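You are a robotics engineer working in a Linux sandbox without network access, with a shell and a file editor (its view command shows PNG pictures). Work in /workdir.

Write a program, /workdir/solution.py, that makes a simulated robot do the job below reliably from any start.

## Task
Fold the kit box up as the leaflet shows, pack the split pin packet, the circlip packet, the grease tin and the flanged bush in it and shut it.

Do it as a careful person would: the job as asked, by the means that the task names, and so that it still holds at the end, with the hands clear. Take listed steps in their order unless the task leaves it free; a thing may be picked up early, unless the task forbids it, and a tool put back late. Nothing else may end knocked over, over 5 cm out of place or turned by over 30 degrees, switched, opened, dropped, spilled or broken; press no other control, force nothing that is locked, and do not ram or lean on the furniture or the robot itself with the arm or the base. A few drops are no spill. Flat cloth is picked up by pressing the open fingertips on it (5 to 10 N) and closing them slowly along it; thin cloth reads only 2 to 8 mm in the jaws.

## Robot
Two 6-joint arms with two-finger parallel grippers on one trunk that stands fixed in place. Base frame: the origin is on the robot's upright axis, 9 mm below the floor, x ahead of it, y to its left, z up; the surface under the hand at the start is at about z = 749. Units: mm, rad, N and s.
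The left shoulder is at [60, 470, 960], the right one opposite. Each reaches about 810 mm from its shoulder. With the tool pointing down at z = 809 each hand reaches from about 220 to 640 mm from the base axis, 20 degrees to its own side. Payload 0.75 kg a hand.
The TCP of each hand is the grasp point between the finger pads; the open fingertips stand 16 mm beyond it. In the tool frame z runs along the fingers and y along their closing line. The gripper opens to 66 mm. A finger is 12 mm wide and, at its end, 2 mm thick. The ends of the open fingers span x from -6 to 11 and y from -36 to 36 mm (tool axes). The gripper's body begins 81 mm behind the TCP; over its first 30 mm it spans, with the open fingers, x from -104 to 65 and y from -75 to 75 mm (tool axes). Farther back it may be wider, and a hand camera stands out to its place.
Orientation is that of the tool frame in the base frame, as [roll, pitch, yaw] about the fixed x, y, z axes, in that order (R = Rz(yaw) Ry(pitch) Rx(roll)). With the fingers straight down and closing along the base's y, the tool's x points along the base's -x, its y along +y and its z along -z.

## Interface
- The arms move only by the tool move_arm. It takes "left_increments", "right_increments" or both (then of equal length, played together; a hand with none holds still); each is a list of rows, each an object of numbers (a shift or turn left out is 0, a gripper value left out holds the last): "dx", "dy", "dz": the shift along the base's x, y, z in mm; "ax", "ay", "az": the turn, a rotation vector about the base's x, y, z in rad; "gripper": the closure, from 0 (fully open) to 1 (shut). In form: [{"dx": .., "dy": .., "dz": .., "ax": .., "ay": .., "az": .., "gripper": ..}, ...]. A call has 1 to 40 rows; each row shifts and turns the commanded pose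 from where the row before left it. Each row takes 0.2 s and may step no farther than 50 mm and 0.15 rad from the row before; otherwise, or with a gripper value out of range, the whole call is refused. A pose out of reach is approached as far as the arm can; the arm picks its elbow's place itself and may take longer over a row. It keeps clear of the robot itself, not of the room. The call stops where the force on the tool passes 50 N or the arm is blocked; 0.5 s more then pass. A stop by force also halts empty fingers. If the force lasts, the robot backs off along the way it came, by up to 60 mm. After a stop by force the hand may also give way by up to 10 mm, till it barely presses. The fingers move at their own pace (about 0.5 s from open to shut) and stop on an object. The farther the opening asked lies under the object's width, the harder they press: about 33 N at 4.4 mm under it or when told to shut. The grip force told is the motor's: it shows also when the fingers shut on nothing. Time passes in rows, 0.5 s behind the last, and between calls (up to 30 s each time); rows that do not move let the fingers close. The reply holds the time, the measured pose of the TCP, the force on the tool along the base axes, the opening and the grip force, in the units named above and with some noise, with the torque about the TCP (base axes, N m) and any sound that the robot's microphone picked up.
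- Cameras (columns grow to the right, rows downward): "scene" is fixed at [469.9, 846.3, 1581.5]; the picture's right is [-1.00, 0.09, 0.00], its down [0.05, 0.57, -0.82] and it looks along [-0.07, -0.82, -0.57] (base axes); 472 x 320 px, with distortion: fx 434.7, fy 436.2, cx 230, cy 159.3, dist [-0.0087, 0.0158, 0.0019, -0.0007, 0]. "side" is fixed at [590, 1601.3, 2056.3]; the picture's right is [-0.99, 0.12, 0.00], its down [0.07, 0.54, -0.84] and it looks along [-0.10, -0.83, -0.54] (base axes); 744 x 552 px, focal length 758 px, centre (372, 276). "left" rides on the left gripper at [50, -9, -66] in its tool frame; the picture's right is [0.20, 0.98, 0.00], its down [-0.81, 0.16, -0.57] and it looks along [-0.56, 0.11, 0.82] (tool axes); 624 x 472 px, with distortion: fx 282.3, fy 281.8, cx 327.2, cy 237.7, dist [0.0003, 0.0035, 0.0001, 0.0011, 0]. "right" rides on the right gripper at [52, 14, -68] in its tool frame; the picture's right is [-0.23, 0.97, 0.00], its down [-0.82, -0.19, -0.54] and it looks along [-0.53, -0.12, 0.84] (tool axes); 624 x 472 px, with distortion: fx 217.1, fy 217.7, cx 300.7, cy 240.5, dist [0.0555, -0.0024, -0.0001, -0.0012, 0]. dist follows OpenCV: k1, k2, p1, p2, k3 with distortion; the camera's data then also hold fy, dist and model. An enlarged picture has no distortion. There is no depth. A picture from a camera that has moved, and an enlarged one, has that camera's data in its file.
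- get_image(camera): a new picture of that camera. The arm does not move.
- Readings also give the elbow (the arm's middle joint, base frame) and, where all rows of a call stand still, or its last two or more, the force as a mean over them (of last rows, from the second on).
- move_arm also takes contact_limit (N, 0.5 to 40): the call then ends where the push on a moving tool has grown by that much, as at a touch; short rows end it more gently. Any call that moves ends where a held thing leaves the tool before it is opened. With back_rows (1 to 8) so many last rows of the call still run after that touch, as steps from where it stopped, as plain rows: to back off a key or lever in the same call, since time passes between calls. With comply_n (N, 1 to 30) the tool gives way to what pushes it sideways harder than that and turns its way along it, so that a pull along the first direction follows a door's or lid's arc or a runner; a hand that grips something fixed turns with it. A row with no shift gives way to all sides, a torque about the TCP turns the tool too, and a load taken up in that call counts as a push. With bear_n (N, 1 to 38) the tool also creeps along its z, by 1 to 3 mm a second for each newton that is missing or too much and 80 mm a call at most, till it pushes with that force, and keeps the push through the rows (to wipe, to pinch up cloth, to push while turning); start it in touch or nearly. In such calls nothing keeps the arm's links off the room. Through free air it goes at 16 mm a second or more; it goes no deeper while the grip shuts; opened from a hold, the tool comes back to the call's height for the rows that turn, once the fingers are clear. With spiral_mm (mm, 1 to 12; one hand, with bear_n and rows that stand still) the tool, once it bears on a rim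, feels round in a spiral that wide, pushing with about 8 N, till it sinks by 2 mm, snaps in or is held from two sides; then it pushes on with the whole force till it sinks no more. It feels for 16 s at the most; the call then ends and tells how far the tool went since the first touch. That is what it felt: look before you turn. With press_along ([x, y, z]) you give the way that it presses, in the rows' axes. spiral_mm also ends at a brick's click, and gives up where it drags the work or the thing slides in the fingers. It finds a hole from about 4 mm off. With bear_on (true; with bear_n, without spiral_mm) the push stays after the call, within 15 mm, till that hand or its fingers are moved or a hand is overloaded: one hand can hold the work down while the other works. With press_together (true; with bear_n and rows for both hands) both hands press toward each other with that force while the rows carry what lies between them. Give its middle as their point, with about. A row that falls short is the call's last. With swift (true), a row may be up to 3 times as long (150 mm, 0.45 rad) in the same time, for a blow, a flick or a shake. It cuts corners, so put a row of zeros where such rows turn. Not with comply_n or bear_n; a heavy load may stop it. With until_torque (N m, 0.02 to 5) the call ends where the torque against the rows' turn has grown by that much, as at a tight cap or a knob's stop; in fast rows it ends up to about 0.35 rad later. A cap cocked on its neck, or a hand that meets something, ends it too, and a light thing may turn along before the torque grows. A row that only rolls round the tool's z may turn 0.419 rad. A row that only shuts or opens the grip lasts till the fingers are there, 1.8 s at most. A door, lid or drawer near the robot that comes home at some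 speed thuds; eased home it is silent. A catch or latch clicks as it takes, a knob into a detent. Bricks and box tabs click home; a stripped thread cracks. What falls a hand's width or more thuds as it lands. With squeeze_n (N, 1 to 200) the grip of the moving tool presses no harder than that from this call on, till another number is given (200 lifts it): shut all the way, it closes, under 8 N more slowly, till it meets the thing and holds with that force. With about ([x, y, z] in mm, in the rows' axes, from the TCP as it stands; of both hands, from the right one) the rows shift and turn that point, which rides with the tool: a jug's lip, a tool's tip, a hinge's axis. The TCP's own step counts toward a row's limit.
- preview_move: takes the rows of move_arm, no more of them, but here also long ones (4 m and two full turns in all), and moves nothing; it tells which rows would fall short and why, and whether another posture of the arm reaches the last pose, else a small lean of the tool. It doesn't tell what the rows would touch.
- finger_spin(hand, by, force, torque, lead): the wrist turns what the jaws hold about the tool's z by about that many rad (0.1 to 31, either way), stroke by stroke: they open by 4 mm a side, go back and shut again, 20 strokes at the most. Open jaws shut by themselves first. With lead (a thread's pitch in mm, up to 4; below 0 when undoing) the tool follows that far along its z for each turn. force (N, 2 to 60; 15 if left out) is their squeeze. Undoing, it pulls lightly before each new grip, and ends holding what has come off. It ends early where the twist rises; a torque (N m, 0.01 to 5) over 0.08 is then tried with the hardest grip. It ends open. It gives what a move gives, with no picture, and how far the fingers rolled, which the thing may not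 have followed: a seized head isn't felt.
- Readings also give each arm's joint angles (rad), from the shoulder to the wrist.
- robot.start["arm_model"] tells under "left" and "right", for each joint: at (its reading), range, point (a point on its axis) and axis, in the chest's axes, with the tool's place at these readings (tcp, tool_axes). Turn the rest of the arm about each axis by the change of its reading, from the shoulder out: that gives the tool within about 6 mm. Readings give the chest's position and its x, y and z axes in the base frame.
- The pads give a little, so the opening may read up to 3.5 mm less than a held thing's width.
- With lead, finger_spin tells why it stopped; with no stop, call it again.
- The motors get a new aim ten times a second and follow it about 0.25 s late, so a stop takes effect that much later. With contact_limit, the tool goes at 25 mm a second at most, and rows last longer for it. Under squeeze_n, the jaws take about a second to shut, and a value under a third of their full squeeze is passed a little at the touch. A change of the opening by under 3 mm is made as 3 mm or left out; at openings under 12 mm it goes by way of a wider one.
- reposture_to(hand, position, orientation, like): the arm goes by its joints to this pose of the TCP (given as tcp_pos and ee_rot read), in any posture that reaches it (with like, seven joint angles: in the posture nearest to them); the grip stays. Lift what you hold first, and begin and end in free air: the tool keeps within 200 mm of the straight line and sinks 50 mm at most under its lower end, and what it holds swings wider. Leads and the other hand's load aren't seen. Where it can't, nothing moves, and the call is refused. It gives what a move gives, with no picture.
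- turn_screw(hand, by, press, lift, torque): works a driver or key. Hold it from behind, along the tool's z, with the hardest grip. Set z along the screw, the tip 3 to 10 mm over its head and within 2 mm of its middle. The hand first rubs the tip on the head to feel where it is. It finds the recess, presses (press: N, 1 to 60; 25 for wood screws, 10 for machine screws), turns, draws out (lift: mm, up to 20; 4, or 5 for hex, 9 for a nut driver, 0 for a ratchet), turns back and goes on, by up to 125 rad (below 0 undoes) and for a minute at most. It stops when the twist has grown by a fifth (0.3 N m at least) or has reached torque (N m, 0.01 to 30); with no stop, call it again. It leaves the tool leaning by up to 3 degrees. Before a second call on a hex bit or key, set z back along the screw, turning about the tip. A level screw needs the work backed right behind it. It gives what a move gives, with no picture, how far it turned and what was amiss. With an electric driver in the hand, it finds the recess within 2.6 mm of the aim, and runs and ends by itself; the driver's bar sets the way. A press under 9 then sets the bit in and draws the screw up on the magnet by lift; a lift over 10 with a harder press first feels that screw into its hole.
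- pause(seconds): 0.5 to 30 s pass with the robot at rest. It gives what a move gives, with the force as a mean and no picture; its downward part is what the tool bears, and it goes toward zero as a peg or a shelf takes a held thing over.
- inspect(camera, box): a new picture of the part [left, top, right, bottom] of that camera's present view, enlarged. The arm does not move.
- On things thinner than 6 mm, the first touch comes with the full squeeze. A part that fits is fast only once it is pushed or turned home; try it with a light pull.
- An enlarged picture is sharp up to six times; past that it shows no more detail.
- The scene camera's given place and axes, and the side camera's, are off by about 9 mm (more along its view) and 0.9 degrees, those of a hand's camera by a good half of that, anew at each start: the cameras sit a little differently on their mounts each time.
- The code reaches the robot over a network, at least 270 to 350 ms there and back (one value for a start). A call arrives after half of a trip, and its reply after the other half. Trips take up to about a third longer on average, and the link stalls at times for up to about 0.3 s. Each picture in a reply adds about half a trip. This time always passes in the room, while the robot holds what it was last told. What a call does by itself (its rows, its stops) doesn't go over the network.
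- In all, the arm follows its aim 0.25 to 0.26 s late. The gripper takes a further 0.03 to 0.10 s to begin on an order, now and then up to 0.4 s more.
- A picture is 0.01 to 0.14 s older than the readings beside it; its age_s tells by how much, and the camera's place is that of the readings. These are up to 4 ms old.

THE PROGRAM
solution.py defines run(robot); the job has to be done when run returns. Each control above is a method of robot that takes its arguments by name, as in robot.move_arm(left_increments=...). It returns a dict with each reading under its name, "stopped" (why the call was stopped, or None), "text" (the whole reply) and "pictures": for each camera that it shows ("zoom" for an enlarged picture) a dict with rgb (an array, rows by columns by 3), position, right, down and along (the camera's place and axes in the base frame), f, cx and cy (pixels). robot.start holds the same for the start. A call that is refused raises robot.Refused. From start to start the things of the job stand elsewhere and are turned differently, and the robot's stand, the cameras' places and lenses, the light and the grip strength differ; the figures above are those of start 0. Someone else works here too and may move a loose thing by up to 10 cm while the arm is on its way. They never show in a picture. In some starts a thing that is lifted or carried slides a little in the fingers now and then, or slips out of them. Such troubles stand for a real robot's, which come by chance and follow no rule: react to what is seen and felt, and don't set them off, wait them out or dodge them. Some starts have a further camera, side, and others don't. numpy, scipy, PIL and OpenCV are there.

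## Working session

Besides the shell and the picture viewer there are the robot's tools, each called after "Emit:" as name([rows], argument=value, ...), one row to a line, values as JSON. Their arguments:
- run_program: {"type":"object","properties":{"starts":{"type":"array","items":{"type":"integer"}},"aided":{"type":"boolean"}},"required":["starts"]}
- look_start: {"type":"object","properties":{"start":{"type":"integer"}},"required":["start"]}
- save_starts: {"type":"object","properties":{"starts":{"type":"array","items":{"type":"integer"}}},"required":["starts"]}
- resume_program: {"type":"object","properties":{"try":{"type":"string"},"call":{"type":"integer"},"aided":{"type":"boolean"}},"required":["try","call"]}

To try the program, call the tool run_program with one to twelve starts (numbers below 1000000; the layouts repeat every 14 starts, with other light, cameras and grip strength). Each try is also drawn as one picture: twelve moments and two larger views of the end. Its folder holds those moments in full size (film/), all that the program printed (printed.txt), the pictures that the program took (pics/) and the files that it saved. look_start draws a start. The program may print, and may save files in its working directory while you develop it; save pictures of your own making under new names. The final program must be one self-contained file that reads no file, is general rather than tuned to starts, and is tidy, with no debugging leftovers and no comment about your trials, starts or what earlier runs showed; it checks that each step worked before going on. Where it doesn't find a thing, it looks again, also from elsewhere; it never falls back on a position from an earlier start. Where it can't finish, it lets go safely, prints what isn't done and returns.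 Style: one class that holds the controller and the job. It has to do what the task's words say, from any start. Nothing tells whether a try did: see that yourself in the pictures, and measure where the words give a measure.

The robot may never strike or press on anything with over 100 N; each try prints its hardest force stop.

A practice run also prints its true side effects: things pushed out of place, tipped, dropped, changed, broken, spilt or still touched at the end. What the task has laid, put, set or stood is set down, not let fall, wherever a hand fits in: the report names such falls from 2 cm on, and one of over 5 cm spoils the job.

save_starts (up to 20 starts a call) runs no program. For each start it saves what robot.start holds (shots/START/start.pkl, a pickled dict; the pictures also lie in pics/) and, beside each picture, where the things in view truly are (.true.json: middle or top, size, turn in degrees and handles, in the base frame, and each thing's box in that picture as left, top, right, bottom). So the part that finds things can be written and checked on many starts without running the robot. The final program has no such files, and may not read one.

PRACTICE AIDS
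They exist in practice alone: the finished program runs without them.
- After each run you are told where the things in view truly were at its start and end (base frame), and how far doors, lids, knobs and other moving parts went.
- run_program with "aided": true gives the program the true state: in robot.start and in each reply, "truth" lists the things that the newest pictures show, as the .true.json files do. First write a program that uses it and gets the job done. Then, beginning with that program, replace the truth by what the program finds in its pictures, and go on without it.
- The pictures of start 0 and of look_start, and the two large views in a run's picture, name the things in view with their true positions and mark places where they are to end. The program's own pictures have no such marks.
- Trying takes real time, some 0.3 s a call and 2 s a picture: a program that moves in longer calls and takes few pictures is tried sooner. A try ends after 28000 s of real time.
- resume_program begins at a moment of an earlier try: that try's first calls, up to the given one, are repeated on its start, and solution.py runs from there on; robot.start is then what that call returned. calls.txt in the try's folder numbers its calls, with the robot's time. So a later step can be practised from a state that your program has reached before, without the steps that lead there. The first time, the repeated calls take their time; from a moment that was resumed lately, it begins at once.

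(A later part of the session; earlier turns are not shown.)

```bash
cd /workdir; sed -n 640,990p dev/job.py
```

```text
        tips = [self.crease('flap', along, {'back': back, 'lid': lid}) @ held(radius * ray(flap) + 3 * EX, 90 - flap, flip, slant)
                for back, lid, flap in stages]
        pulls = [force * self.crease('back')[:3, :3] @ ray(stage[0] + 30) for force, stage in zip((3, 4, 3, 1, 0, 0), stages)]
        for tip, pull in zip(tips, pulls):
            self.move(RIGHT, tip, speed=45, push=pull, free=False)
            self.snap('b', at=(0, 120, 60), r=200)
            self.tell('back', RIGHT)
        self.wait(3)
        self.move(RIGHT, *tips[-2:2:-1], speed=50, free=False)
        self.move(RIGHT, width=30, free=False)
        self.move(RIGHT, backed(self.wanted(RIGHT), 45))
        self.lift(LEFT)
        self.fast = {*self.fast, ('wing', 1), ('wing', -1)}
        self.look({'back': 38, 'lid': 6, 'flap': 45})

    def lower_lid(self):
        """The right hand brings the lid forward by its top, or from its hinge up if it is creased already."""
        start = np.array([self.fold['back'], self.fold['lid']])
        creased = start[1] > 28
        stages = [*np.linspace(start, (90, 54), 5), (89, 54)] if creased else [*np.linspace(start, (82, 18), 5), (89, 27), (89, 40), (89, 54)]
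        sweep = [self.card_cloud(fold={'back': back, 'lid': lid}) for back, lid in stages]
        sweep = [cloud[cloud[:, 2] > self.box[2, 3] + 75] for cloud in sweep]

        def by_top(along, rake, lean, roll):
            tips, hinge = [], self.crease('back', along)
            for back, total in np.cumsum(stages, 1):
                tilt, normal = np.interp(total, (45, 100), (rake, 0)), ray(total - 90)
                point = 133.5 * ray(total) + 15 * ray(-tilt) - 25 * ray(90 - tilt)
                point += max(1.5 + 5 * normal[0] - point @ normal, 0) * normal
                tips.append(pose(turn(rad(tilt) * hinge[:3, 1]) @ self.pointing(RIGHT, hinge[:3, 3], lean, 0, roll),
                                 put(hinge, 49.2 * ray(back) + point)))
            return [pose(place=25 * hinge[:3, 0]) @ tips[0], *tips]

        def by_wall(lean, swivel, roll):
            hinge = self.crease('back', 70)
            axes = self.pointing(RIGHT, hinge[:3, 3], lean, swivel, roll + swivel)
            tips = [pose(axes, put(hinge, 49.2 * ray(back) + radius * ray(total) + 4 * ray(total - 90)))
                    for (back, total), radius in zip(np.cumsum(stages, 1), [20] * 5 + [100])]
            return [pose(place=25 * hinge[:3, 0]) @ tips[0], *tips]
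        guide = self.lean_on({(x, -63, 53): abs(x + 55) / 10 for x in (-65, -55)}, 10, 35, [np.concatenate(sweep[-4:]), NOTHING], 50)
        rigid = self.swept(LEFT, [guide], 0)
        if creased:
            options = ranked(costs((30, 40, 50), .1), costs(range(0, 121, 15)), costs(range(-180, 180, 45), .01))
            tips = by_wall(*self.choose(RIGHT, by_wall, options, 0, [np.r_[rigid, cloud] for cloud in (sweep[0], *sweep[:-1], NOTHING)]))
        else:
            options = ranked(costs((60, 75), .1, 75), costs((30, 20), .4, 30), costs((0, 10, 20), .2, 10), costs(range(-135, 136, 45), .01))
            tips = by_top(*self.choose(RIGHT, by_top, options, 0, rigid))
        self.reach(RIGHT, tips[0], 0)
        self.press(LEFT, guide, 0, 20 if creased else 14)
        self.move(RIGHT, *tips[1:], speed=40, push=np.outer([3] * 5 + [1] if creased else 1, -self.box[:3, 1]))
        self.tell('lid', RIGHT, LEFT)
        self.move(LEFT, push=(0, 0, 0), free=False)
        self.move(LEFT, raised(self.wanted(LEFT), 10), backed(raised(self.wanted(LEFT), 10), 60), speed=40)
        self.look({'back': 89, 'lid': min(stages[-1][1], 51), 'flap': self.fold['flap'], ('back ear', 1): 90, ('back ear', -1): 90})
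        if self.fold['back'] + self.fold['lid'] < 118:
            raise RuntimeError('the lid did not come along')

    def back_up(self, along):
        """Stands the right hand's fingers on the bench, close behind the back wall."""
        def path(flip):
            tip = self.crease('back', along) @ pose(rz(np.pi / 2), (9.5, 0, -1)) @ held((0, 0, 0), 0, flip, -8)
            return [tip, raised(tip, 6), pose(place=16 * self.box[:3, 1] + 6 * EZ) @ tip]
        tips = path(*self.choose(RIGHT, path, ranked(FLIPS)))
        self.reach(RIGHT, tips[2], OPEN)
        self.move(RIGHT, tips[1], speed=20, free=False)
        self.move(RIGHT, tips[0], speed=15, push=-20 * EZ)
        self.tell('stop', RIGHT, LEFT)
        self.follow(tips[0])
        return tips[2]

    def tuck(self, most=102):
        """The left hand straddles the lid's front crease: one finger bends the flap in, the other bears the lid down."""
        lid, flap = self.fold['back'] + self.fold['lid'] - 90, self.fold['flap']
        stages = (lid, flap - 25, 22), (max(lid + 2, 53), flap + 10, 22), (59, 80, 16), (63, 94, 7), (68, most, 3), (78, most - 2, 2)

        def widths(lean):
            return [min(24 * np.sin(rad(max(flap, 80))) / np.cos(rad(lid - lean)) + slack, 50) for lid, flap, slack in stages]

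        def path(along, lean, slant):
            points = [49.2 * EZ + 133.5 * ray(90 + lid) + 22 * ray(90 + lid + flap) for lid, flap, _ in stages]
            return [self.crease('back', along) @ held(point + width / 2 * ray(lean) + 5 * abs(np.sin(rad(slant))) * ray(90 + lean), -lean, -1, slant)
                    for point, width in zip(points, widths(lean))]

        def go(stage, inward, down):
            self.move(LEFT, self.wanted(LEFT), path(*way)[stage], speed=20, width=(self.width[LEFT], widths(way[1])[stage]),
                      push=inward * self.box[:3, 1] - down * EZ)
            self.tell('tuck', LEFT)
            return (self.tip(LEFT) - self.wanted(LEFT))[2, 3]
        way = self.choose(LEFT, path, ranked(costs((-60, -40), .05), costs(range(30, 56, 5), .2, 35), costs(range(-30, 31, 10), .15)), 40)
        self.squeeze = 200
        self.reach(LEFT, path(*way)[0], widths(way[1])[0], 15)
        go(1, 0, 1.5)
        self.move(RIGHT, pose(place=15 * self.box[:3, 1] + 25 * EZ) @ self.wanted(RIGHT), speed=30, push=(0, 0, 0), free=False)
        behind = self.back_up(way[0])
        for stage, inward, down in ((2, 3, 3), (3, 7, 3.5), (4, 8, 4)):
            go(stage, inward, down)
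        for _ in range(4):
            if go(5, 6, 4) < 7:
                break
            go(4, 8, 4)
            self.box = self.box @ pose(place=1.5 * EY)
            go(4, 8, 4)
        else:
            raise RuntimeError('the flap does not go in')
        self.move(LEFT, pose(place=-2 * self.box[:3, 1]) @ self.wanted(LEFT), speed=10, push=-3 * EZ)
        self.tell('eased', LEFT)
        self.move(RIGHT, behind, speed=20, push=(0, 0, 0), free=False)
        self.tell('left', LEFT)
        self.fold.update(back=88, lid=79, flap=95)

    def press_lid(self):
        """The right hand takes the lid over from the left and presses it level."""
        def path(spot, lean, roll):
            places = [put(self.box, (spot, -35, z)) for z in (85, 75, 53.5)]
            return [pose(self.pointing(RIGHT, place, lean, 0, roll), place) for place in places]
        options = ranked(costs((40, 70), .03), costs((0, 10, 20, 30), .2), costs(range(-135, 136, 45), .01))
        tips = path(*self.choose(RIGHT, path, options, 0))
        self.reach(RIGHT, tips[0], 0)
        self.move(RIGHT, tips[1], speed=15, push=-2 * EZ)
        self.tell('over', RIGHT, LEFT)
        if self.push[LEFT].any():
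            self.move(LEFT, raised(self.wanted(LEFT), 3), speed=10, width=self.width[LEFT] + 10, push=(0, 0, 0), free=False)
            self.move(LEFT, backed(self.wanted(LEFT), 70), speed=40)
        self.tell('gone', RIGHT)
        self.move(RIGHT, tips[2], speed=20, push=-3 * EZ)
        self.tell('shut', RIGHT)
        self.move(RIGHT, push=-np.clip(3 + 2 * (self.tip(RIGHT) - tips[2])[2, 3], 3, 12) * EZ)
        self.wait(8)
        self.tell('shut', RIGHT)
        self.lift(RIGHT, 120)
        self.fold.update(back=89, lid=91, flap=86)

    def fold_front(self):
        planned = self.box
        self.push_front()
        self.hook()
        self.press_ridge(planned)

    def shut(self):
        self.clear(LEFT)
        if self.fold['back'] + self.fold['lid'] < 163:
            self.lower_lid()
            self.tuck()
        self.press_lid()
        if not self.dry:
            self.review()

    # ------------------------------------------------------------------ where the box is to lie

    def rehearse(self, action, box):
        """The least room that the hands would have in an action with the box at this place."""
        double = copy.copy(self)
        double.dry, double.spare, double.box, double.fold = True, 18, box, dict(self.fold)
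        double.goal, double.width = {hand: self.rest[hand] for hand in HANDS}, dict(self.width)
        double.push = dict.fromkeys(HANDS, np.zeros(3))
        try:
            action(double)
        except RuntimeError:
            return -np.inf
        return double.spare

    def margins(self, boxes, points):
        """For points of the box at several places: their distances from all that bounds the work."""
        spots = np.einsum('nij,kj->nki', boxes[:, :3, :3], points) + boxes[:, None, :3, 3]
        margins = {hand: -norm((spots - self.shoulder[hand])[..., :2], axis=2) for hand in HANDS}
        for name, frame, half in (('tray', self.tray, TRAY[:2] + 4), ('leaflet', self.leaflet @ pose(place=150 * EY), (210, 150))):
            outside = np.abs(put(inv(frame), spots)[..., :2]) - half
            margins[name] = norm(np.maximum(outside, 0), axis=2) + np.minimum(outside.max(2), 0)
        return dict(margins, platform=spots[..., 0], edge=put(inv(self.edge), spots)[..., 1])

    def shortfall(self, boxes, wishes):
        return norm([np.zeros(len(boxes))] + [np.maximum(limit - self.margins(boxes, np.array([(x, y, 0)]))[kind][:, 0], 0)
                                              for kind, x, y, limit in wishes], axis=0)

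    def crowding(self, boxes, gap):
        frames = self.frames(self.fold)
        points = np.concatenate([put(frames[name], np.linspace((*a, 0), (*b, 0), int(norm(np.subtract(a, b)) / 23) + 1, False))
                                 for name, (*_, ring) in PANELS.items() for a, b in zip(ring, ring[1:] + ring[:1])])
        margins = self.margins(boxes, points)
        worst = np.max([(gap - margins['tray']) * (points[:, 2] < 22), gap - margins['leaflet'], -40 - margins['edge'],
                        (170 - margins['platform']) * (points[:, 2] > 15)], axis=(0, 2))
        return np.maximum(worst, 0)

    def best_place(self, steps):
        """Where the box should lie for the first of these steps, and if it can be, for the next ones too."""
        action, wishes = steps[0][1:3]
        stuck = self.attempt in (2, 4) and not (self.parts or self.packed)
        best = self.rehearse(action, self.box) + 2 - 20 * stuck - self.shortfall(self.box[None], wishes)[0] / 8, self.box
        self.tried = [round(max(best[0], -99))]  # dev
        if best[0] > 6:
            return self.box
        boxes = np.array([pose(rz(rad(yaw)), (x, y, self.box[2, 3])) for x in range(230, 460, 12)
                          for y in range(-380, 0, 12) for yaw in range(-170, -84, 5)])
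        cost = self.shortfall(boxes, wishes) + self.apart(boxes, self.box) / 25 + 60 * stuck * (self.apart(boxes, self.box) < 50)
        cost += sum(.25 * .75 ** k * np.minimum(self.shortfall(boxes, step[2]), 40) for k, step in enumerate(steps[1:5]))
        boxes, cost = boxes[cost < cost.min() + 110], cost[cost < cost.min() + 110]
        cost += self.crowding(boxes, 18) ** 2 / 8
        boxes, cost = boxes[cost.argsort()[:400]], np.sort(cost)[:400]
        cost += 3 * np.max([self.crowding(np.array([blend(self.box, box, share) for box in boxes]), 0) for share in (.3, .6)], 0)
        cost += np.random.default_rng(0).uniform(0, 4 * self.attempt, len(cost))
        least = cost.min()
        for count in range(20):
            box, loss = boxes[cost.argmin()], (cost.min() - least) / 8
            if best[0] > 6 - loss - count / 2 or np.isinf(loss):
                break
            room = self.rehearse(action, box)
            self.tried.append((round(cost.min()), round(max(room, -99))))  # dev
            best = max(best, (min(room, 8) - loss, box), key=lambda entry: entry[0])
            cost[self.apart(boxes, box) < 20] = np.inf
        return best[1]

    @staticmethod
    def apart(boxes, box):
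        return norm((boxes - box)[..., :2, 3], axis=-1) + 150 * norm((boxes - box)[..., :2, 0], axis=-1)

    def relocate(self, target):
        for _ in range(4):
            gap = self.apart(self.box, target)
            if gap < 12:
                return
            self.note('move to', target[:2, 3], round(deg(heading(target))), self.tried)
            self.clear(LEFT)
            if max(self.fold['side', 1], self.fold['side', -1], self.fold['wing', 1]) > 60:
                self.carry(target)
            else:
                self.shift(target)
                if self.apart(self.box, target) > max(.6 * gap, 25):
                    self.fold_wing(('wing', 1))

    def map_things(self, tray=True):
        """The points that the hands keep clear of."""
        self.things = put(self.leaflet, [LEAFLET * [x, up, up] for x in np.linspace(-1, 1, 19) for up in np.linspace(0, 1, 14)])
        if tray:
            filled = np.r_[border(TRAY, 10)[0] + 9 * EZ, lattice([(-84, 84), (-102, 102), (18, 18)], 21)]
            self.things = np.r_[self.things, put(self.tray, filled)]

    def survey(self):
        """Calibrates the arms and the cameras on the flat blank, and finds the tray and the leaflet."""
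        shots, zero, mount = [self.shoot(hand) for hand in HANDS], dict(self.zero), dict(self.mount)
        self.swing(LEFT, self.rest[LEFT])
        for left in (2, 1, 0):
            try:
                self.find_blank()
                self.take_stock(shots + self.calibrate())
                break
            except RuntimeError as error:
                if not left:
                    raise
                print(f'survey: {error}')
                self.zero, self.mount = dict(zero), dict(mount)
                shots = list(self.look_round())
        self.find_rests()
        for camera in list(self.fixed):
            shot = self.shoot(camera, put(self.box, (0, 50, 0)), 240)
            if self.align(shot, .04):
                self.fixed[camera] = shot['pose']
            else:
                print('no fit', camera)  # dev
                del self.fixed[camera]

    def look_round(self):
        for hand, side in HANDS.items():
            for waist in (1, .6, .2):
                self.swing(hand, np.array([side * waist, -.2, 1.5, 0, 1.75, 0]))
                yield self.shoot(hand)
            self.swing(hand, self.rest[hand])

    def find_rests(self):
        """Turns each resting arm out of the fixed cameras' view of the box."""
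        marks, eyes = put(self.box, lattice([(-150, 150), (-170, 290), (0, 0)], 60)), [eye[:3, 3] for eye in self.fixed.values()]
        for hand, side in HANDS.items():
            options = []
            for waist in np.linspace(self.rest[hand][0], -.25 * side, 4):
                q = np.r_[waist, self.rest[hand][1:]]
                cloud = self.arm_cloud(hand, q)[:, None]
                hidden = sum((norm(np.cross(cloud - eye, unit(marks - eye)), axis=2).min(0) < 40).mean() for eye in eyes)
                if not options or self.room(hand, q, OPEN, self.things, ())[0] > 30:
                    options.append((hidden + .05 * len(options), q))
            self.rest[hand] = min(options, key=lambda option: option[0])[1]
            self.swing(hand, self.rest[hand])

    def take_stock(self, shots):
        for shot in shots:
            shot['pose'] = self.tip_at(shot['name'], shot['q']) @ inv(TIP) @ self.mount[shot['name']]
        taken = [(put(self.box, (0, y, 0)), 185) for y in (-100, 0, 100, 200)]
        self.leaflet, self.tray = self.find_leaflet(shots), self.find_tray(shots, self.box, 550, taken)
        if self.leaflet is None or self.tray is None:
            raise RuntimeError('the tray or the leaflet is not to be seen')
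        self.edge = pose(rz(heading(self.box + self.tray + self.leaflet)), put(self.box, (0, -178, 0)))
        self.parts, self.packed = [], {}
        self.map_things()

    # ------------------------------------------------------------------ packing

    def parts_on(self, where, shot):
        """The parts that a picture shows in the box, on the tray, or on the tray and the bench round it."""
        ground, outside = raised(self.tray, TRAY_FLOOR), (np.abs(GRID) - TRAY)[..., :2].max(2)
        zones = [outside < 2]
        if where == 'box':
            ground, zones = raised(self.box, CARD), [(np.abs(GRID - 3 * EY) < (99, 65, 1)).all(2)]
        elif where == 'bench':
            card = cv2.resize(cv2.dilate(self.shadow(shot, self.fold).astype('u1'), disc(1)), shot['free'].shape[::-1])
            shot, zones = dict(shot, free=shot['free'] * (1 - card)), [outside < 9, outside > -7]
        parts = [dict(part, where=where) for part in self.find_parts(shot, ground, zones)]
        return [part for part in parts if part['frame'][0, 3] > 190 and self.margins(part['frame'][None], np.zeros((1, 3)))['leaflet'] > 10]

    def hover(self, hand, place, distance, view=0):
        """A picture of a place from above; the views differ in how the hand is turned."""
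        def path(lean, roll):
            return [pose(self.pointing(hand, place, lean, 0, roll), place) @ pose(place=(distance / 6, 0, -distance))]
        self.clear(OTHER[hand])
        options = ranked(costs(range(0, 41, 5), .2), costs(range(-90, 91, 30), .06, (0, 60, -60)[view % 3]))
        self.reach(hand, path(*self.choose(hand, path, options))[0], OPEN, 0)
        return self.shoot(hand)

    @staticmethod
    def near(part, others, gap=15):
        return [other for other in others if norm((other['frame'] - part['frame'])[:2, 3]) < gap]

    def nearest(self, place):
        return min(HANDS, key=lambda hand: norm(place - self.shoulder[hand]))

    def scan(self):
        """Finds the parts that are still to be packed: on the tray, on the bench or astray in the box."""
        place, missing = self.tray[:3, 3], len(SLOTS) - len(self.packed)
        shot = self.hover(self.nearest(place), place, 290, self.attempt)
        self.log('scan', [shot])
        tray = self.find_tray([shot], self.tray, 300)
        self.tray = self.tray if tray is None else tray
        parts = sorted(self.parts_on('tray', shot), key=lambda part: (not part['round'], norm(part['frame'][:2, 3])))
        if len(parts) < missing:
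            between = .6 * place + .4 * self.box[:3, 3]
            astray = [part for part in self.parts_on('bench', self.hover(self.nearest(between), between, 290, self.attempt))
                      + self.parts_on('bench', shot) if not self.near(part, parts, 25)]
            parts += sorted(astray, key=lambda part: norm(part['frame'][:3, 3] - between))[:1]
            inside = self.parts_on('box', self.hover(RIGHT, self.box[:3, 3], 220, self.attempt))
            parts[:0] = [part for part in inside if len(inside) > len(self.packed) and not self.near(part, self.packed_parts())]
        self.parts = parts[:missing]
        if not parts:
            raise RuntimeError('no part is to be seen')
        self.note('scan', round(self.share, 2), [(part['frame'][:2, 3].round(), part['sides'].round(), part['round'], part['where']) for part in self.parts])

    def packed_parts(self):
        return [dict(part, frame=self.box @ part['frame']) for part in self.packed.values()]

    @staticmethod
    def part_cloud(part):
        ring = border(part['sides'] / 2, 4)[0]
        return put(part['frame'], (unit(ring) * part['sides'][1] / 2 if part['round'] else ring) + PART_HEIGHT * EZ)

    def ferry(self, part, hands):
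```

```bash
cd /workdir; cat dev/core.py
```

```text
"""Folds the kit box, packs the four parts from the tray into it and shuts it."""
import contextlib
import copy
import itertools
import re

import cv2
import numpy as np
from scipy.ndimage import map_coordinates
from scipy.optimize import least_squares
from scipy.signal import fftconvolve
from scipy.spatial import ConvexHull
from scipy.spatial.transform import Rotation

inv, norm, rad = np.linalg.inv, np.linalg.norm, np.radians
deg = np.degrees  # dev
EX, EY, EZ = np.eye(3)


def rx(a):
    c, s = np.cos(a), np.sin(a)
    return np.array([[1, 0, 0], [0, c, -s], [0, s, c]])


def ry(a):
    c, s = np.cos(a), np.sin(a)
    return np.array([[c, 0, s], [0, 1, 0], [-s, 0, c]])


def rz(a):
    c, s = np.cos(a), np.sin(a)
    return np.array([[c, -s, 0], [s, c, 0], [0, 0, 1]])


def turn(vector):
    return cv2.Rodrigues(np.array(vector, float))[0]


def turn_of(matrix):
    return Rotation.from_matrix(matrix).as_rotvec()


def pose(rotation=None, place=(0, 0, 0)):
    frame = np.eye(4)
    frame[:3, 3] = place
    if rotation is not None:
        frame[:3, :3] = rotation
    return frame


def put(frame, points):
    return np.asarray(points, float) @ frame[:3, :3].T + frame[:3, 3]


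def unit(vector):
    vector = np.asarray(vector, float)
    return vector / np.maximum(norm(vector, axis=-1, keepdims=True), 1e-9)


def heading(frame):
    return np.arctan2(frame[1, 0], frame[0, 0])


def blend(first, second, share):
    swing = turn(share * turn_of(second[:3, :3] @ first[:3, :3].T))
    return pose(swing @ first[:3, :3], first[:3, 3] + share * (second[:3, 3] - first[:3, 3]))


def lattice(spans, step):
    axes = [np.linspace(low, high, int(np.ceil((high - low) / step)) + 1) for low, high in spans]
    return np.stack(np.meshgrid(*axes, indexing='ij'), -1).reshape(-1, len(spans))


def sample(image, pixels):
    return map_coordinates(image, [pixels[..., 1], pixels[..., 0]], order=1, mode='constant')


# The arms. Joint angles are mirrored for the left arm so that both share one model.
HANDS = {'left': -1, 'right': 1}
OTHER = {'left': 'right', 'right': 'left'}
UPPER_ARM, FOREARM, HAND = np.array([59.55, 0, 300]), 300.0, 199.8
LOW = np.array([-3.05, -1.81, 0.25, -3.05, -1.83, -3.05])
HIGH = np.array([3.05, 1.22, 3.10, 3.05, 2.19, 3.05])
GIVE = np.array([18, 4, 4, 40, 15, 40]) * 1e-3      # rad per N m
TIP = pose(place=(4.2, 0, 16))                         # the fingertips in the tool frame
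OPEN = 66.0
FINGER = np.array([(x, y, z) for z, xs, ys in (
    (16, (-2, 10), (0, 2)), (-32, (-18, 21), (3, 22)), (-50, (-25, 29), (5, 26)),
    (-62, (-25, 27), (5, 26)), (-80, (-20, 15), (5, 26))) for x in xs for y in ys], float)
FINGER_FACES = np.unique(ConvexHull(FINGER).equations.round(3), axis=0)
BLOCKS = np.array([((-38, 32), (-75, 75), (-112, -81)), ((-106, -30), (-25, 25), (-135, -84)),
                   ((-32, 32), (-38, 38), (-225, -110)), ((36, 68), (-32, 32), (-92, -56))], float)
BALL = 34 * np.r_[np.eye(3), -np.eye(3), unit(list(itertools.product((1, -1), repeat=3)))]
PLATFORM = lattice([(-200, 184), (-620, 620), (772, 838)], 2000)
SHELL = np.concatenate([lattice(block, 30) for block in BLOCKS])

# The blank, in its own frame: x to the right, y toward the lid, z up from the bench.
# Each panel: its parent, a point on its crease, the crease's axis and its outline.
CARD = 3.0
BENCH = 742.0                                          # a first guess; the cameras measure it


def both_halves(half):
    return half + [(-x, y) for x, y in reversed(half)]


PANELS = {
    'floor': (None, None, None, both_halves([(101.5, -71.5), (101.5, 71.5)])),
    'front': ('floor', (0, -71.5), -EX, both_halves([(103, -120.7), (103, -77.5), (101.5, -71.5)])),
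    'top': ('front', (0, -120.7), -EX, both_halves([(99, -127.7), (99, -120.7)])),
    'inner': ('top', (0, -127.7), -EX, both_halves(
        [(39, -174.8), (41, -177.7), (71, -177.7), (73, -174.8), (96.4, -174.8), (99, -127.7)])),
    'back': ('floor', (0, 71.5), EX, both_halves([(101.3, 71.5), (101.3, 120.7)])),
    'lid': ('back', (0, 120.7), EX, both_halves([(97, 120.7), (97, 254.2)])),
    'flap': ('lid', (0, 254.2), EX, both_halves([(92.4, 254.2), (80.3, 294.3)])),
}
for _s in (1, -1):
    for _name, _parent, _point, _axis, _outline in (
            ('side', 'floor', (101.5, 0), -_s * EY,
             [(101.5, -68.2), (150.7, -68.2), (150.7, 68.2), (101.5, 68.2)]),
            ('front ear', ('side', _s), (126.7, -68.2), -EX,
             [(104.5, -128.4), (138.8, -128.4), (148.7, -108.3), (148.7, -68.2), (104.5, -68.2)]),
            ('back ear', ('side', _s), (126.7, 68.2), EX,
             [(104.5, 68.2), (148.7, 68.2), (148.7, 104.3), (138.8, 124.5), (104.5, 124.5)]),
            ('wing', 'lid', (97, 187), -_s * EY,
             [(97, 126.8), (104.2, 128), (113.4, 133.7), (122.6, 144.1), (130.6, 157.1),
              (137.8, 171.3), (137.8, 231.2), (97, 247.3)])):
        PANELS[_name, _s] = (_parent, (_s * _point[0], _point[1]), _axis,
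                             [(_s * x, y) for x, y in _outline][::_s])
CREASES = [name for name in PANELS if name != 'floor']


def rim_points():
    """Points round each panel: its number, the place, the way out, and the number of the panel creased there."""
    for number, (name, panel) in enumerate(PANELS.items()):
        ring = np.pad(panel[3], ((0, 0), (0, 1)))
        for a, b in zip(ring, np.roll(ring, -1, 0)):
            length, way = norm(b - a), unit(b - a)
            out = np.cross(way, EZ)
            crease = sum(k for k, (parent, point, axis, _) in enumerate(PANELS.values())
                         if k and (parent == name or k == number) and abs(axis @ way) > .99 and abs((a[:2] - point) @ out[:2]) < 1)
            for along in np.linspace(2.5, length - 2.5, int(length / 5) + 1) if length > 8 else ():
                yield number, a + along * way, out, crease


RIMS = [np.array(column) for column in zip(*rim_points())]
BOUNDS = np.array([np.resize(ConvexHull(panel[3]).equations, (8, 3)) for panel in PANELS.values()])


class Core:
    """Controller."""
    squeeze = 200
    dry = clicked = False

    def __init__(self, robot):
        self.robot = robot
        self.now = robot.start
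        chest = np.array(robot.start['chest position'])
        self.shoulder = {h: chest + robot.start['arm_model'][h]['point'][1] for h in HANDS}
        self.zero = {h: np.zeros(6) for h in HANDS}          # true joint angles less the readings
        self.mount = {}                                      # each hand camera in its tool frame
        self.aim = {h: pose(place=8 * EZ) @ self.reading(h) for h in HANDS}      # the commanded pose
        self.drift = {h: np.zeros(6) for h in HANDS}         # the way each joint last moved
        self.push = {h: np.zeros(3) for h in HANDS}
        self.width = {h: self.now[h + '_gripper_width'] for h in HANDS}
        self.goal = {h: self.joints(h) for h in HANDS}
        self.lag, self.lag_spread = {}, {}
        for hand in HANDS:
            self.lag[hand] = np.r_[np.zeros(6), 2.5, 2, 6, 1.5, 3, 4, 2, 4, 2, 1.4, np.zeros(6)]
            spread = np.r_[3, 3, 4, 15, 15, 8, .5, .5, 5, 1, 2, 2, 1, 2, 1, .4, np.ones(6)]
            self.lag_spread[hand] = np.diag(spread ** 2)
            self.mount[hand] = inv(self.reading(hand)) @ self.lens_pose(robot.start['pictures'][hand])
        self.fixed = {name: self.lens_pose(shot) for name, shot in robot.start['pictures'].items()
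                      if name not in HANDS}
        self.lens = {name: {k: v for k, v in shot.items() if k != 'rgb'}
                     for name, shot in robot.start['pictures'].items()}
        self.rest = {'left': np.array([-.55, -.2, 1.85, 0, 1.45, 0]), 'right': np.array([.3, -.2, 1.85, 0, 1.45, 0])}
        self.box = None
        self.fold = dict.fromkeys(CREASES, 0.0)

    # ------------------------------------------------------------------ kinematics

    def chain(self, hand, q):
        """The joints' axes, a point on each axis, and the tool frame."""
        waist = rz(q[0])
        elbow = self.shoulder[hand] + waist @ ry(q[1]) @ UPPER_ARM
        fore = waist @ ry(q[1] + q[2]) @ rz(q[3])
        wrist = elbow + FOREARM * fore[:, 2]
        tool = fore @ ry(q[4]) @ rz(q[5])
        axes = np.array([EZ, waist[:, 1], waist[:, 1], fore[:, 2], fore[:, 1], tool[:, 2]])
        points = np.array([self.shoulder[hand]] * 2 + [elbow] + [wrist] * 3)
        return axes, points, pose(tool, wrist + HAND * tool[:, 2])

    def solve(self, hand, tool, near):
        """The joint angles nearest to `near` for a tool frame; out of reach, the stretched arm."""
        wrist = tool[:3, 3] - HAND * tool[:3, 2] - self.shoulder[hand]
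        upper, crank = norm(UPPER_ARM), np.arctan2(UPPER_ARM[0], UPPER_ARM[2])
        bend = np.arccos(np.clip((wrist @ wrist - upper ** 2 - FOREARM ** 2) / (2 * upper * FOREARM), -1, 1))
        lean = (np.arctan2(np.hypot(*wrist[:2]), wrist[2])
                - np.arctan2(FOREARM * np.sin(bend), upper + FOREARM * np.cos(bend)))
        waist = np.arctan2(wrist[1], wrist[0])
        m = (rz(waist) @ ry(lean + bend)).T @ tool[:3, :3]
        q = np.array([waist, lean - crank, bend + crank, np.arctan2(m[1, 2], m[0, 2]),
                      np.arccos(np.clip(m[2, 2], -1, 1)), np.arctan2(m[2, 1], -m[2, 0])])
        if near is None:
            return q
        flipped = q + [0, 0, 0, np.pi, -2 * q[4], np.pi]
        options = [near + (x - near + np.pi) % (2 * np.pi) - np.pi for x in (q, flipped)]
        return min(options, key=lambda x: np.abs(x - near).sum())

    def reading(self, hand):
        return pose(Rotation.from_euler('xyz', self.now[hand + '_ee_rot']).as_matrix(),
                    self.now[hand + '_tcp_pos'])

    def joints(self, hand):
        if self.dry:
            return self.goal[hand]
        s = HANDS[hand]
        told = np.delete(self.now[hand + '_joint angles'], 2) * [s, 1, 1, s, 1, s]
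        tool = self.reading(hand)
        axes, points, model = self.chain(hand, told)
        miss = np.r_[(tool[:3, 3] - model[:3, 3]) / .1, turn_of(tool[:3, :3] @ model[:3, :3].T) / 1e-3]
        slope = np.r_[np.cross(axes, model[:3, 3] - points).T / .1, axes.T / 1e-3]
        return told + np.linalg.solve(slope.T @ slope + np.eye(6) / 7e-4 ** 2, slope.T @ miss)

    def tip_at(self, hand, q):
        return self.chain(hand, q + self.zero[hand])[2] @ TIP

    def joints_for(self, hand, tip, near):
        zero = self.zero[hand]
        return self.solve(hand, tip @ inv(TIP), None if near is None else near + zero) - zero

    def tip(self, hand):
        """Where the fingertips truly are."""
        return self.tip_at(hand, self.joints(hand))

    def wanted(self, hand):
        """Where the fingertips were last sent."""
        return self.tip_at(hand, self.goal[hand])

    # ------------------------------------------------------------------ motion

    def lag_terms(self, hand, q, drift, relief=0):
        """Maps the lag model (aim offset, sag, friction, local rest) to each joint's lag in rad."""
        axes, points, tool = self.chain(hand, q)
        weights = ((1, .79, .27 * points[1] + .73 * points[2]), (2, .73, .37 * points[2] + .63 * points[3]),
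                   (5, .96, put(tool, (-15, 0, -106))))
        load = np.zeros(6)
        for last, mass, place in weights:
            load[:last + 1] += (np.cross(place - points, -9.81e-3 * mass * EZ) * axes).sum(1)[:last + 1]
        slope = np.r_[np.cross(axes, tool[:3, 3] - points).T * 1e-3, axes.T * .2]
        offset = np.linalg.solve(slope.T @ slope + 1e-4 * np.eye(6), slope.T) * [1, 1, 1, .2, .2, .2]
        return 1e-3 * np.c_[offset, np.diag(load)[:, [1, 2, 4]], -np.diag(drift),
                            -np.eye(6)[1] * drift * np.abs(load - relief), np.eye(6)]

    def learn_lag(self, hand, travel):
        """Kalman update of the lag model from an arm at rest in free air."""
        q = self.joints(hand)
        terms = self.lag_terms(hand, q, self.drift[hand])
        axes, points, tool = self.chain(hand, q)
        slope = np.r_[np.cross(axes, tool[:3, 3] - points).T / .6, axes.T / 4e-3]
        miss = slope @ (q - self.solve(hand, self.aim[hand], q) - terms @ self.lag[hand])
        terms = slope @ terms
        spread = self.lag_spread[hand]
        spread[-6:, -6:] += np.diag([1, 2, 3, 2, 2, 2]) ** 2 * min(1, .1 + 3 * travel)
        gain = spread @ terms.T @ inv(terms @ spread @ terms.T + np.eye(6))
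        self.lag[hand] = self.lag[hand] + gain @ miss
        self.lag_spread[hand] = spread - gain @ terms @ spread
        self.advance(hand, self.lag[hand][:6] * np.repeat((1, 1e-3), 3))
        self.lag[hand][:6] = 0

    def advance(self, hand, step):
        self.aim[hand] = pose(turn(step[3:]) @ self.aim[hand][:3, :3], self.aim[hand][:3, 3] + step[:3])

    def row(self, hand, q, push, width):
        """The rows that bring the joints to q, with the fingertips pushing as asked."""
        self.drift[hand] = np.clip(self.drift[hand] + (q - self.goal[hand]) / 8e-4, -1, 1)
        self.goal[hand], self.push[hand], self.width[hand] = q, push, width
        axes, points, tool = self.chain(hand, q)
        torque = np.cross(axes, (tool @ TIP)[:3, 3] - points) @ push * 1e-3
        order = q - self.lag_terms(hand, q, self.drift[hand], torque) @ self.lag[hand] + GIVE * torque
        aim, last = self.chain(hand, order)[2], self.aim[hand]
        step = np.r_[aim[:3, 3] - last[:3, 3], turn_of(aim[:3, :3] @ last[:3, :3].T)]
        step /= max(1, norm(step[:3]) / 45, norm(step[3:]) / .14)
        self.advance(hand, step)
        row = dict(zip(('dx', 'dy', 'dz', 'ax', 'ay', 'az'), step.tolist()))
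        return dict(row, gripper=float(np.clip(1 - width / OPEN, 0, 1)))

    def play(self, tracks, free=True):
        """Plays one list of (joints, push, width) for each hand, a row for each entry."""
        if self.dry:
            for hand, track in tracks.items():
                self.goal[hand], self.push[hand], self.width[hand] = track[-1]
            return
        before, length, done = dict(self.goal), max(map(len, tracks.values())), 0
        while done < length:
            count = -(-(length - done) // -(-(length - done) // 40))
            rows = {hand + '_increments': [self.row(hand, *track[min(done + k, len(track) - 1)]) for k in range(count)]
                    for hand, track in tracks.items()}
            self.now = self.robot.move_arm(**rows, squeeze_n=self.squeeze)
            self.clicked |= 'click' in self.now['text']
            fault = self.now['stopped']
            if fault:
                for hand in HANDS:
                    if hand in tracks or hand + ' hand' in fault:
                        self.resume(hand, hand + ' hand' in fault)
                slip = re.search(r'row (\d+).*left the tool', fault)
                if not slip:
                    raise RuntimeError(f"a move was {fault.split(' (the')[0]}")
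                print('  slip stop', slip[1])  # dev
                count = int(slip[1]) - (done + int(slip[1]) == length)
< truncated lines 312-413 >
...    lens = self.lens[camera]
            centre = put(inv(self.fixed[camera]), about)
            middle, reach = self.pixels(lens, centre), lens['f'] * radius / centre[2] * np.array([1.25, .85])
            size = 2 * np.array([lens['cx'], lens['cy']])
            frame = np.r_[np.clip(middle - reach, 0, size - 40), np.clip(middle + reach, 30, size - 10)]
            shot = dict(self.robot.inspect(camera=camera, box=[int(v) for v in frame])['pictures']['zoom'])
        shot['name'] = camera
        if camera in HANDS:
            shot['q'] = self.joints(camera)
            shot['pose'] = self.chain(camera, shot['q'] + self.zero[camera])[2] @ self.mount[camera]
        else:
            shot['pose'] = self.fixed[camera]
        image = shot['rgb'].astype('f4')
        shot['tan'] = cv2.GaussianBlur(image[..., 0] - image[..., 2], (0, 0), .8)
        shot['hue'] = cv2.GaussianBlur(shot['tan'] / (image.sum(2) + 60), (0, 0), 1.5)
        shot['light'] = np.log(cv2.GaussianBlur(image.sum(2), (0, 0), .7) + 30)
        hidden, lumps = np.zeros(image.shape[:2], 'u1'), [PLATFORM] * (camera not in HANDS)
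        for hand in HANDS:
            lumps += self.hulls(hand, self.joints(hand), self.now[hand + '_gripper_width'])[:2 if hand == camera else None]
        for lump in lumps:
            lump = put(inv(shot['pose']), lump)
            if lump[:, 2].max() > 20:
                lump[:, 2] = np.maximum(lump[:, 2], 3)
                corners = np.clip(self.pixels(shot, lump), -2e4, 2e4).astype('i4')
                cv2.fillConvexPoly(hidden, cv2.convexHull(corners), 1)
        hidden[[0, -1]] = hidden[:, [0, -1]] = 1
        shot['free'] = 1 - cv2.dilate(hidden, np.ones((9, 9))).astype('f4')
        return shot

    def seen_on(self, shot, layer, points):
        """A layer of a picture at points in the room, and whether they are in sight."""
        local = put(inv(shot['pose']), points)
        spots = self.pixels(shot, local)
        return sample(shot[layer], spots), (sample(shot['free'], spots) > .99) & (local[..., 2] > 0)

    def search(self, shots, layer, contrast, points, ways, spans, yaws, step, order=1, taken=()):
        """The level pose at which a layer falls off most along `ways` at `points`, and the share that does.

        With order 2 a rise counts as much as a fall. `taken` lists places and radii that are left out."""
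        xs, ys = (np.arange(low, high, step) for low, high in spans)
        fields = {}
        for level in np.unique(points[:, 2]):
            grid = np.stack(np.meshgrid(xs, ys, level, indexing='ij'), -1)[:, :, 0]
            total, count = 0, 0
            for shot in shots:
                view, sight = self.seen_on(shot, layer, grid)
                sight = cv2.erode(sight.astype('u1'), np.ones((5, 5)))
                slope = -np.tensordot([1, 1j], np.gradient(cv2.GaussianBlur(view, (0, 0), .8)), 1)
                total, count = total + sight * (slope / np.hypot(np.abs(slope), contrast)) ** order, count + sight
            fields[level] = total / np.maximum(count, len(shots) ** .5)
        size, best = int(norm(points[:, :2], axis=1).max() / step) + 1, (-1, None)
        for yaw in yaws:
            cells = size - np.rint((points @ rz(yaw).T)[:, :2] / step).astype(int)
            weights = np.conj((ways @ rz(yaw).T)[:, :2] @ [1, 1j]) ** order / len(points)
            score = 0
            for level, field in fields.items():
                kernel, own = np.zeros((2 * size + 1,) * 2, complex), points[:, 2] == level
                np.add.at(kernel, tuple(cells[own].T), weights[own])
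                score = score + fftconvolve(field, kernel, 'same').real
            for place, radius in taken:
                score[np.hypot(xs[:, None] - place[0], ys - place[1]) < radius] = -1
            if score.max() > best[0]:
                i, j = np.unravel_index(score.argmax(), score.shape)
                best = score.max(), pose(rz(yaw), (xs[i], ys[j], 0))
        return best

    # ------------------------------------------------------------------ the card in pictures

    @staticmethod
    def frames(fold):
        """Takes each panel from the flat blank to its folded place."""
        frames = {'floor': np.eye(4)}
        for name in CREASES:
            parent, point, axis, _ = PANELS[name]
            swing, point = turn(axis * rad(fold[name])), np.array([*point, CARD / 2])
            frames[name] = frames[parent] @ pose(swing, point - swing @ point)
        return frames

    @staticmethod
    def hits(frames, eye, points):
        """How far along each ray from the eye (1 at its point) the card is first met."""
        back = inv(list(frames.values()))[:, :3].astype('f4')
        start, rays = back @ np.r_[eye, 1][:, None].astype('f4'), back[..., :3] @ (points - eye).T.astype('f4')
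        share = (np.clip(start[:, 2:], 0, CARD) - start[:, 2:]) / (rays[:, 2:] + 1e-9)
        bounds = BOUNDS.astype('f4')
        inside = (bounds[..., :2] @ (start + share * rays)[:, :2] < .5 - bounds[..., 2:]).all(1)
        return np.where(inside & (share[:, 0] > 0), share[:, 0], np.inf).min(0)

    def rims(self, shot, box, fold, skip=1):
        """Where a face of the card should be seen to end: panel, flat point, way out, and if no card lies behind."""
        frames, eye = self.frames(fold), put(inv(box), shot['pose'][:3, 3])
        owner, flat, outward, crease = (column[::skip] for column in RIMS)
        sight = (inv(list(frames.values())) @ np.r_[eye, 1])[owner, :3] - flat
        flat, far = flat + CARD * (sight[:, 2:] > 0) * EZ, norm(sight, axis=1)
        local = put(inv(shot['pose']) @ box, self.folded(frames, owner, flat))
        keep = (np.abs(sight[:, 2]) > .15 * far) & (local[:, 2] > .48 * far) & (np.r_[90, list(fold.values())][crease] > 15)
        cut = (crease == 0) & (CARD * (sight * outward).sum(1) * shot['f'] > 1.5 * far ** 2)
        owner, flat, outward, far, cut = owner[keep], flat[keep], outward[keep], far[keep], cut[keep]
        probes = np.concatenate([self.folded(frames, owner, flat + way * outward) for way in (-2, 0, 3, 7)])
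        behind = (self.hits(frames, eye, probes).reshape(4, -1) - 1) * far
        alone = np.isinf(behind[2:]).all(0)
        keep = (behind[:2] > -2).all(0) & (cut | (behind[2:] > 10).all(0))
        return owner[keep], flat[keep], outward[keep], alone[keep]

    @staticmethod
    def folded(frames, owner, flat):
        stack = np.array(list(frames.values()))[owner]
        return np.einsum('nij,nj->ni', stack[:, :3, :3], flat) + stack[:, :3, 3]

    def match(self, shot, box, fold, reach, skip=1):
        """Looks across each expected rim, `reach` pixels either way, for the end of the face's colour."""
        owner, flat, outward, _ = self.rims(shot, box, fold, skip)
        frames, view = self.frames(fold), inv(shot['pose']) @ box
        spot, ahead, beyond = self.pixels(shot, put(view, [self.folded(frames, owner, flat + way)
                                                           for way in (0, outward @ rz(np.pi / 2), outward)]))
        across = unit((ahead - spot)[:, ::-1] * [1, -1])
        across *= np.sign((across * (beyond - spot)).sum(1))[:, None]
        steps = np.arange(-reach - 1, reach + 1.1, .5)
        line = spot[:, None] + across[:, None] * steps[:, None]
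        tan, light, free = (sample(shot[layer], line) for layer in ('tan', 'light', 'free'))
        shade = np.abs(light[:, :-2] - light[:, 2:])
        fall = np.maximum(tan[:, :-2] - tan[:, 2:], 10 * shade / np.hypot(shade, .12)) * (free[:, 1:-1] > .99)
        peak = (fall * (1 - .5 * (steps[1:-1] / (reach + 1)) ** 2))[:, 1:-1].argmax(1) + 1
        a, b, c = (fall[np.arange(len(spot)), peak + k] for k in (-1, 0, 1))
        shift = steps[peak + 1] + np.clip(.25 * (a - c) / np.minimum(a - 2 * b + c, -1e-6), -.5, .5)
        sought = sample(shot['free'], spot) > .99
        found = sought & (b > 3) & (b >= a) & (b >= c)
        return dict(owner=owner[found], flat=flat[found], across=across[found], sought=owner[sought], strength=b[found],
                    spot=(spot + across * shift[:, None])[found])

    def misses(self, shot, found, view, frames):
        """How many pixels each matched rim lies from where a model puts it."""
        model = self.pixels(shot, put(view, self.folded(frames, found['owner'], found['flat'])))
        return ((model - found['spot']) * found['across']).sum(1)

    def align(self, shot, slack):
        """The camera's pose from the flat blank, starting up to `slack` rad off."""
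        _, flat, outward, _ = self.rims(shot, self.box, self.fold, 2)
        view, frames = inv(shot['pose']) @ self.box, self.frames(self.fold)
        grid = np.arange(-slack, slack + 1e-6, 4 / shot['f'])
        swings = Rotation.from_rotvec(list(itertools.product(grid, grid, np.linspace(-.6, .6, 5) * slack))).as_matrix()
        inner, outer = (self.pixels(shot, put(view, flat + d * outward) @ swings.transpose(0, 2, 1)) for d in (-4, 4))
        score = (np.clip(sample(shot['hue'], inner) - sample(shot['hue'], outer), -.06, .06)
                 * sample(shot['free'], inner) * sample(shot['free'], outer)).sum(1)
        shot['pose'] = shot['pose'] @ pose(swings[score.argmax()].T)
        for reach in (10, 5, 3, 2):
            found, start = self.match(shot, self.box, self.fold, reach), shot['pose']

            def moved(x):
                return start @ pose(turn(x[:3] / 200), x[3:])
            fit = least_squares(lambda x: np.r_[self.misses(shot, found, inv(moved(x)) @ self.box, frames), x * .03],
                                np.zeros(6), loss='cauchy', f_scale=reach / 5)
            shot['pose'] = moved(fit.x)
        shot['weight'] = np.linalg.cholesky(inv(.4 * inv(fit.jac.T @ fit.jac + 1e-4 * np.eye(6)) + .1 * np.eye(6))).T
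        good = (np.abs(fit.fun[:-6]) < .8).sum()
        return good > 50 and good > .6 * len(found['sought'])

    # ------------------------------------------------------------------ calibration

    def find_blank(self):
        """The flat blank's rough pose, from whichever camera shows it best."""
        _, flat, outward, _ = self.rims(dict(pose=pose(rx(np.pi), (0, 0, 5e3)), f=1), np.eye(4), self.fold)
        for waist in (None, .5, .9, .2):
            if waist is not None:
                self.swing('right', np.array([waist, -.2, 1.5, 0, 1.75, 0]))
            finds = []
            for camera in ('right', *self.fixed):
                shot = self.shoot(camera)
                finds.append((*self.search([shot], 'hue', .01, flat * [1, 1, 0] + BENCH * EZ, outward,
                                           ((-100, 900), (-750, 500)), rad(np.arange(0, 360, 4)), 8), shot))
            for share, place, shot in sorted(finds, key=lambda find: -find[0]):
                self.box = place @ pose(place=BENCH * EZ)
                if share > .25 and self.align(shot, .06):
                    print('blank', shot['name'], round(share, 2))  # dev
                    return
        raise RuntimeError('the blank is not to be seen')

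    def viewpoints(self, hand, count):
        """Postures that look at the blank and between them pin down the joints' zero errors."""
        random, middle = np.random.default_rng(0), put(self.box, (0, 40, 0))
        bearing = np.arctan2(*(middle - self.shoulder[hand])[1::-1])
        options = []
        for _ in range(4000):
            lean = turn((random.uniform(-.7, .7), random.uniform(-.9, .35), 0))
            tool = rz(bearing) @ lean @ rz(random.uniform(-1.7, 1.7)) @ ry(np.pi)
            sight = tool @ self.mount[hand][:3, :3] @ unit((0, -.35, 1))
            place = middle - sight * random.uniform(200, 340) - tool @ self.mount[hand][:3, 3]
            q = self.solve(hand, pose(tool, place), None)
            wrist = place - HAND * tool[:, 2]
            if (q[1] < 1.1 and .55 < q[2] < 2.9 and .45 < q[4] < 2 and abs(q[3]) < 1.3 and abs(q[5]) < 2 and sight[2] < -.6
                    and place[2] > middle[2] + 110 and min(place[0], wrist[0]) > 260
                    and put(inv(self.box), wrist)[1] < 200):
                axes, points, frame = self.chain(hand, q)
                eye = put(frame, self.mount[hand][:3, 3])
                axes, points = np.r_[axes, tool.T, [EZ]], np.r_[points, [eye] * 3, [middle]]
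                slope = np.c_[np.r_[np.cross(axes, eye - points).T, 200 * axes.T] * .03,
                              np.r_[np.c_[tool, np.eye(3)], np.zeros((3, 6))] * 5]
                options.append((q, slope.T @ slope))
                if len(options) == 150:
                    break
        known, chosen = np.eye(16), []
        for _ in range(min(count, len(options))):
            q, gain = options.pop(int(np.argmax([np.linalg.slogdet(known + gain)[1] for _, gain in options])))
            known = known + gain
            chosen.append(q)
        return sorted(chosen, key=lambda q: q[5])

    def calibrate(self):
        """Finds the joints' zero errors, the cameras' seats and the blank's pose in one fit."""
        told, rough, views, shots = dict(self.mount), self.box, [], []
        spread = np.r_[np.tile([.03, .015, .02, .05, .05, .05, .008, .008, .008, 4, 4, 4], 2), .1, 30, 30, 20]

        def unpack(x):
            x = x * spread
            for k, hand in enumerate(HANDS):
                own = x[12 * k:12 * k + 12]
                self.zero[hand], self.mount[hand] = own[:6], told[hand] @ pose(turn(own[6:9]), own[9:])
            self.box = rough @ pose(rz(x[24]), x[25:])

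        def errors(x):
            unpack(x)
            parts = [x]
            for hand, q, seen, weight in views:
                gap = inv(self.box @ seen) @ self.chain(hand, q + self.zero[hand])[2] @ self.mount[hand]
                parts.append(weight @ np.r_[200 * turn_of(gap[:3, :3]), gap[:3, 3]])
            return np.concatenate(parts)

        x = np.zeros(len(spread))
        for hand in ('right', 'left'):
            for q in self.viewpoints(hand, 9):
                self.swing(hand, q, width=OPEN)
                self.wait(.5)
                shot = self.shoot(hand)
                shots.append(shot)
                if self.align(shot, np.interp(sum(view[0] == hand for view in views), (0, 1, 3, 4), (.22, .14, .14, .05))):
                    views.append((hand, shot['q'], inv(self.box) @ shot['pose'], shot['weight']))
                    x = least_squares(errors, x, loss='soft_l1', f_scale=2, max_nfev=15).x
                    unpack(x)
            self.swing(hand, self.rest[hand])
            if sum(view[0] == hand for view in views) < 4:
                raise RuntimeError(f'the {hand} camera has too few views of the blank')
        misfits = norm(errors(x)[len(x):].reshape(-1, 6), axis=1)
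        print('calibration', len(views), np.round(misfits, 1), np.abs(x).max().round(1))  # dev
        if np.percentile(misfits, 80) > 8 or misfits[-1] > 15 or np.abs(x).max() > 6:
            raise RuntimeError('the views of the blank do not agree')
        return shots
```

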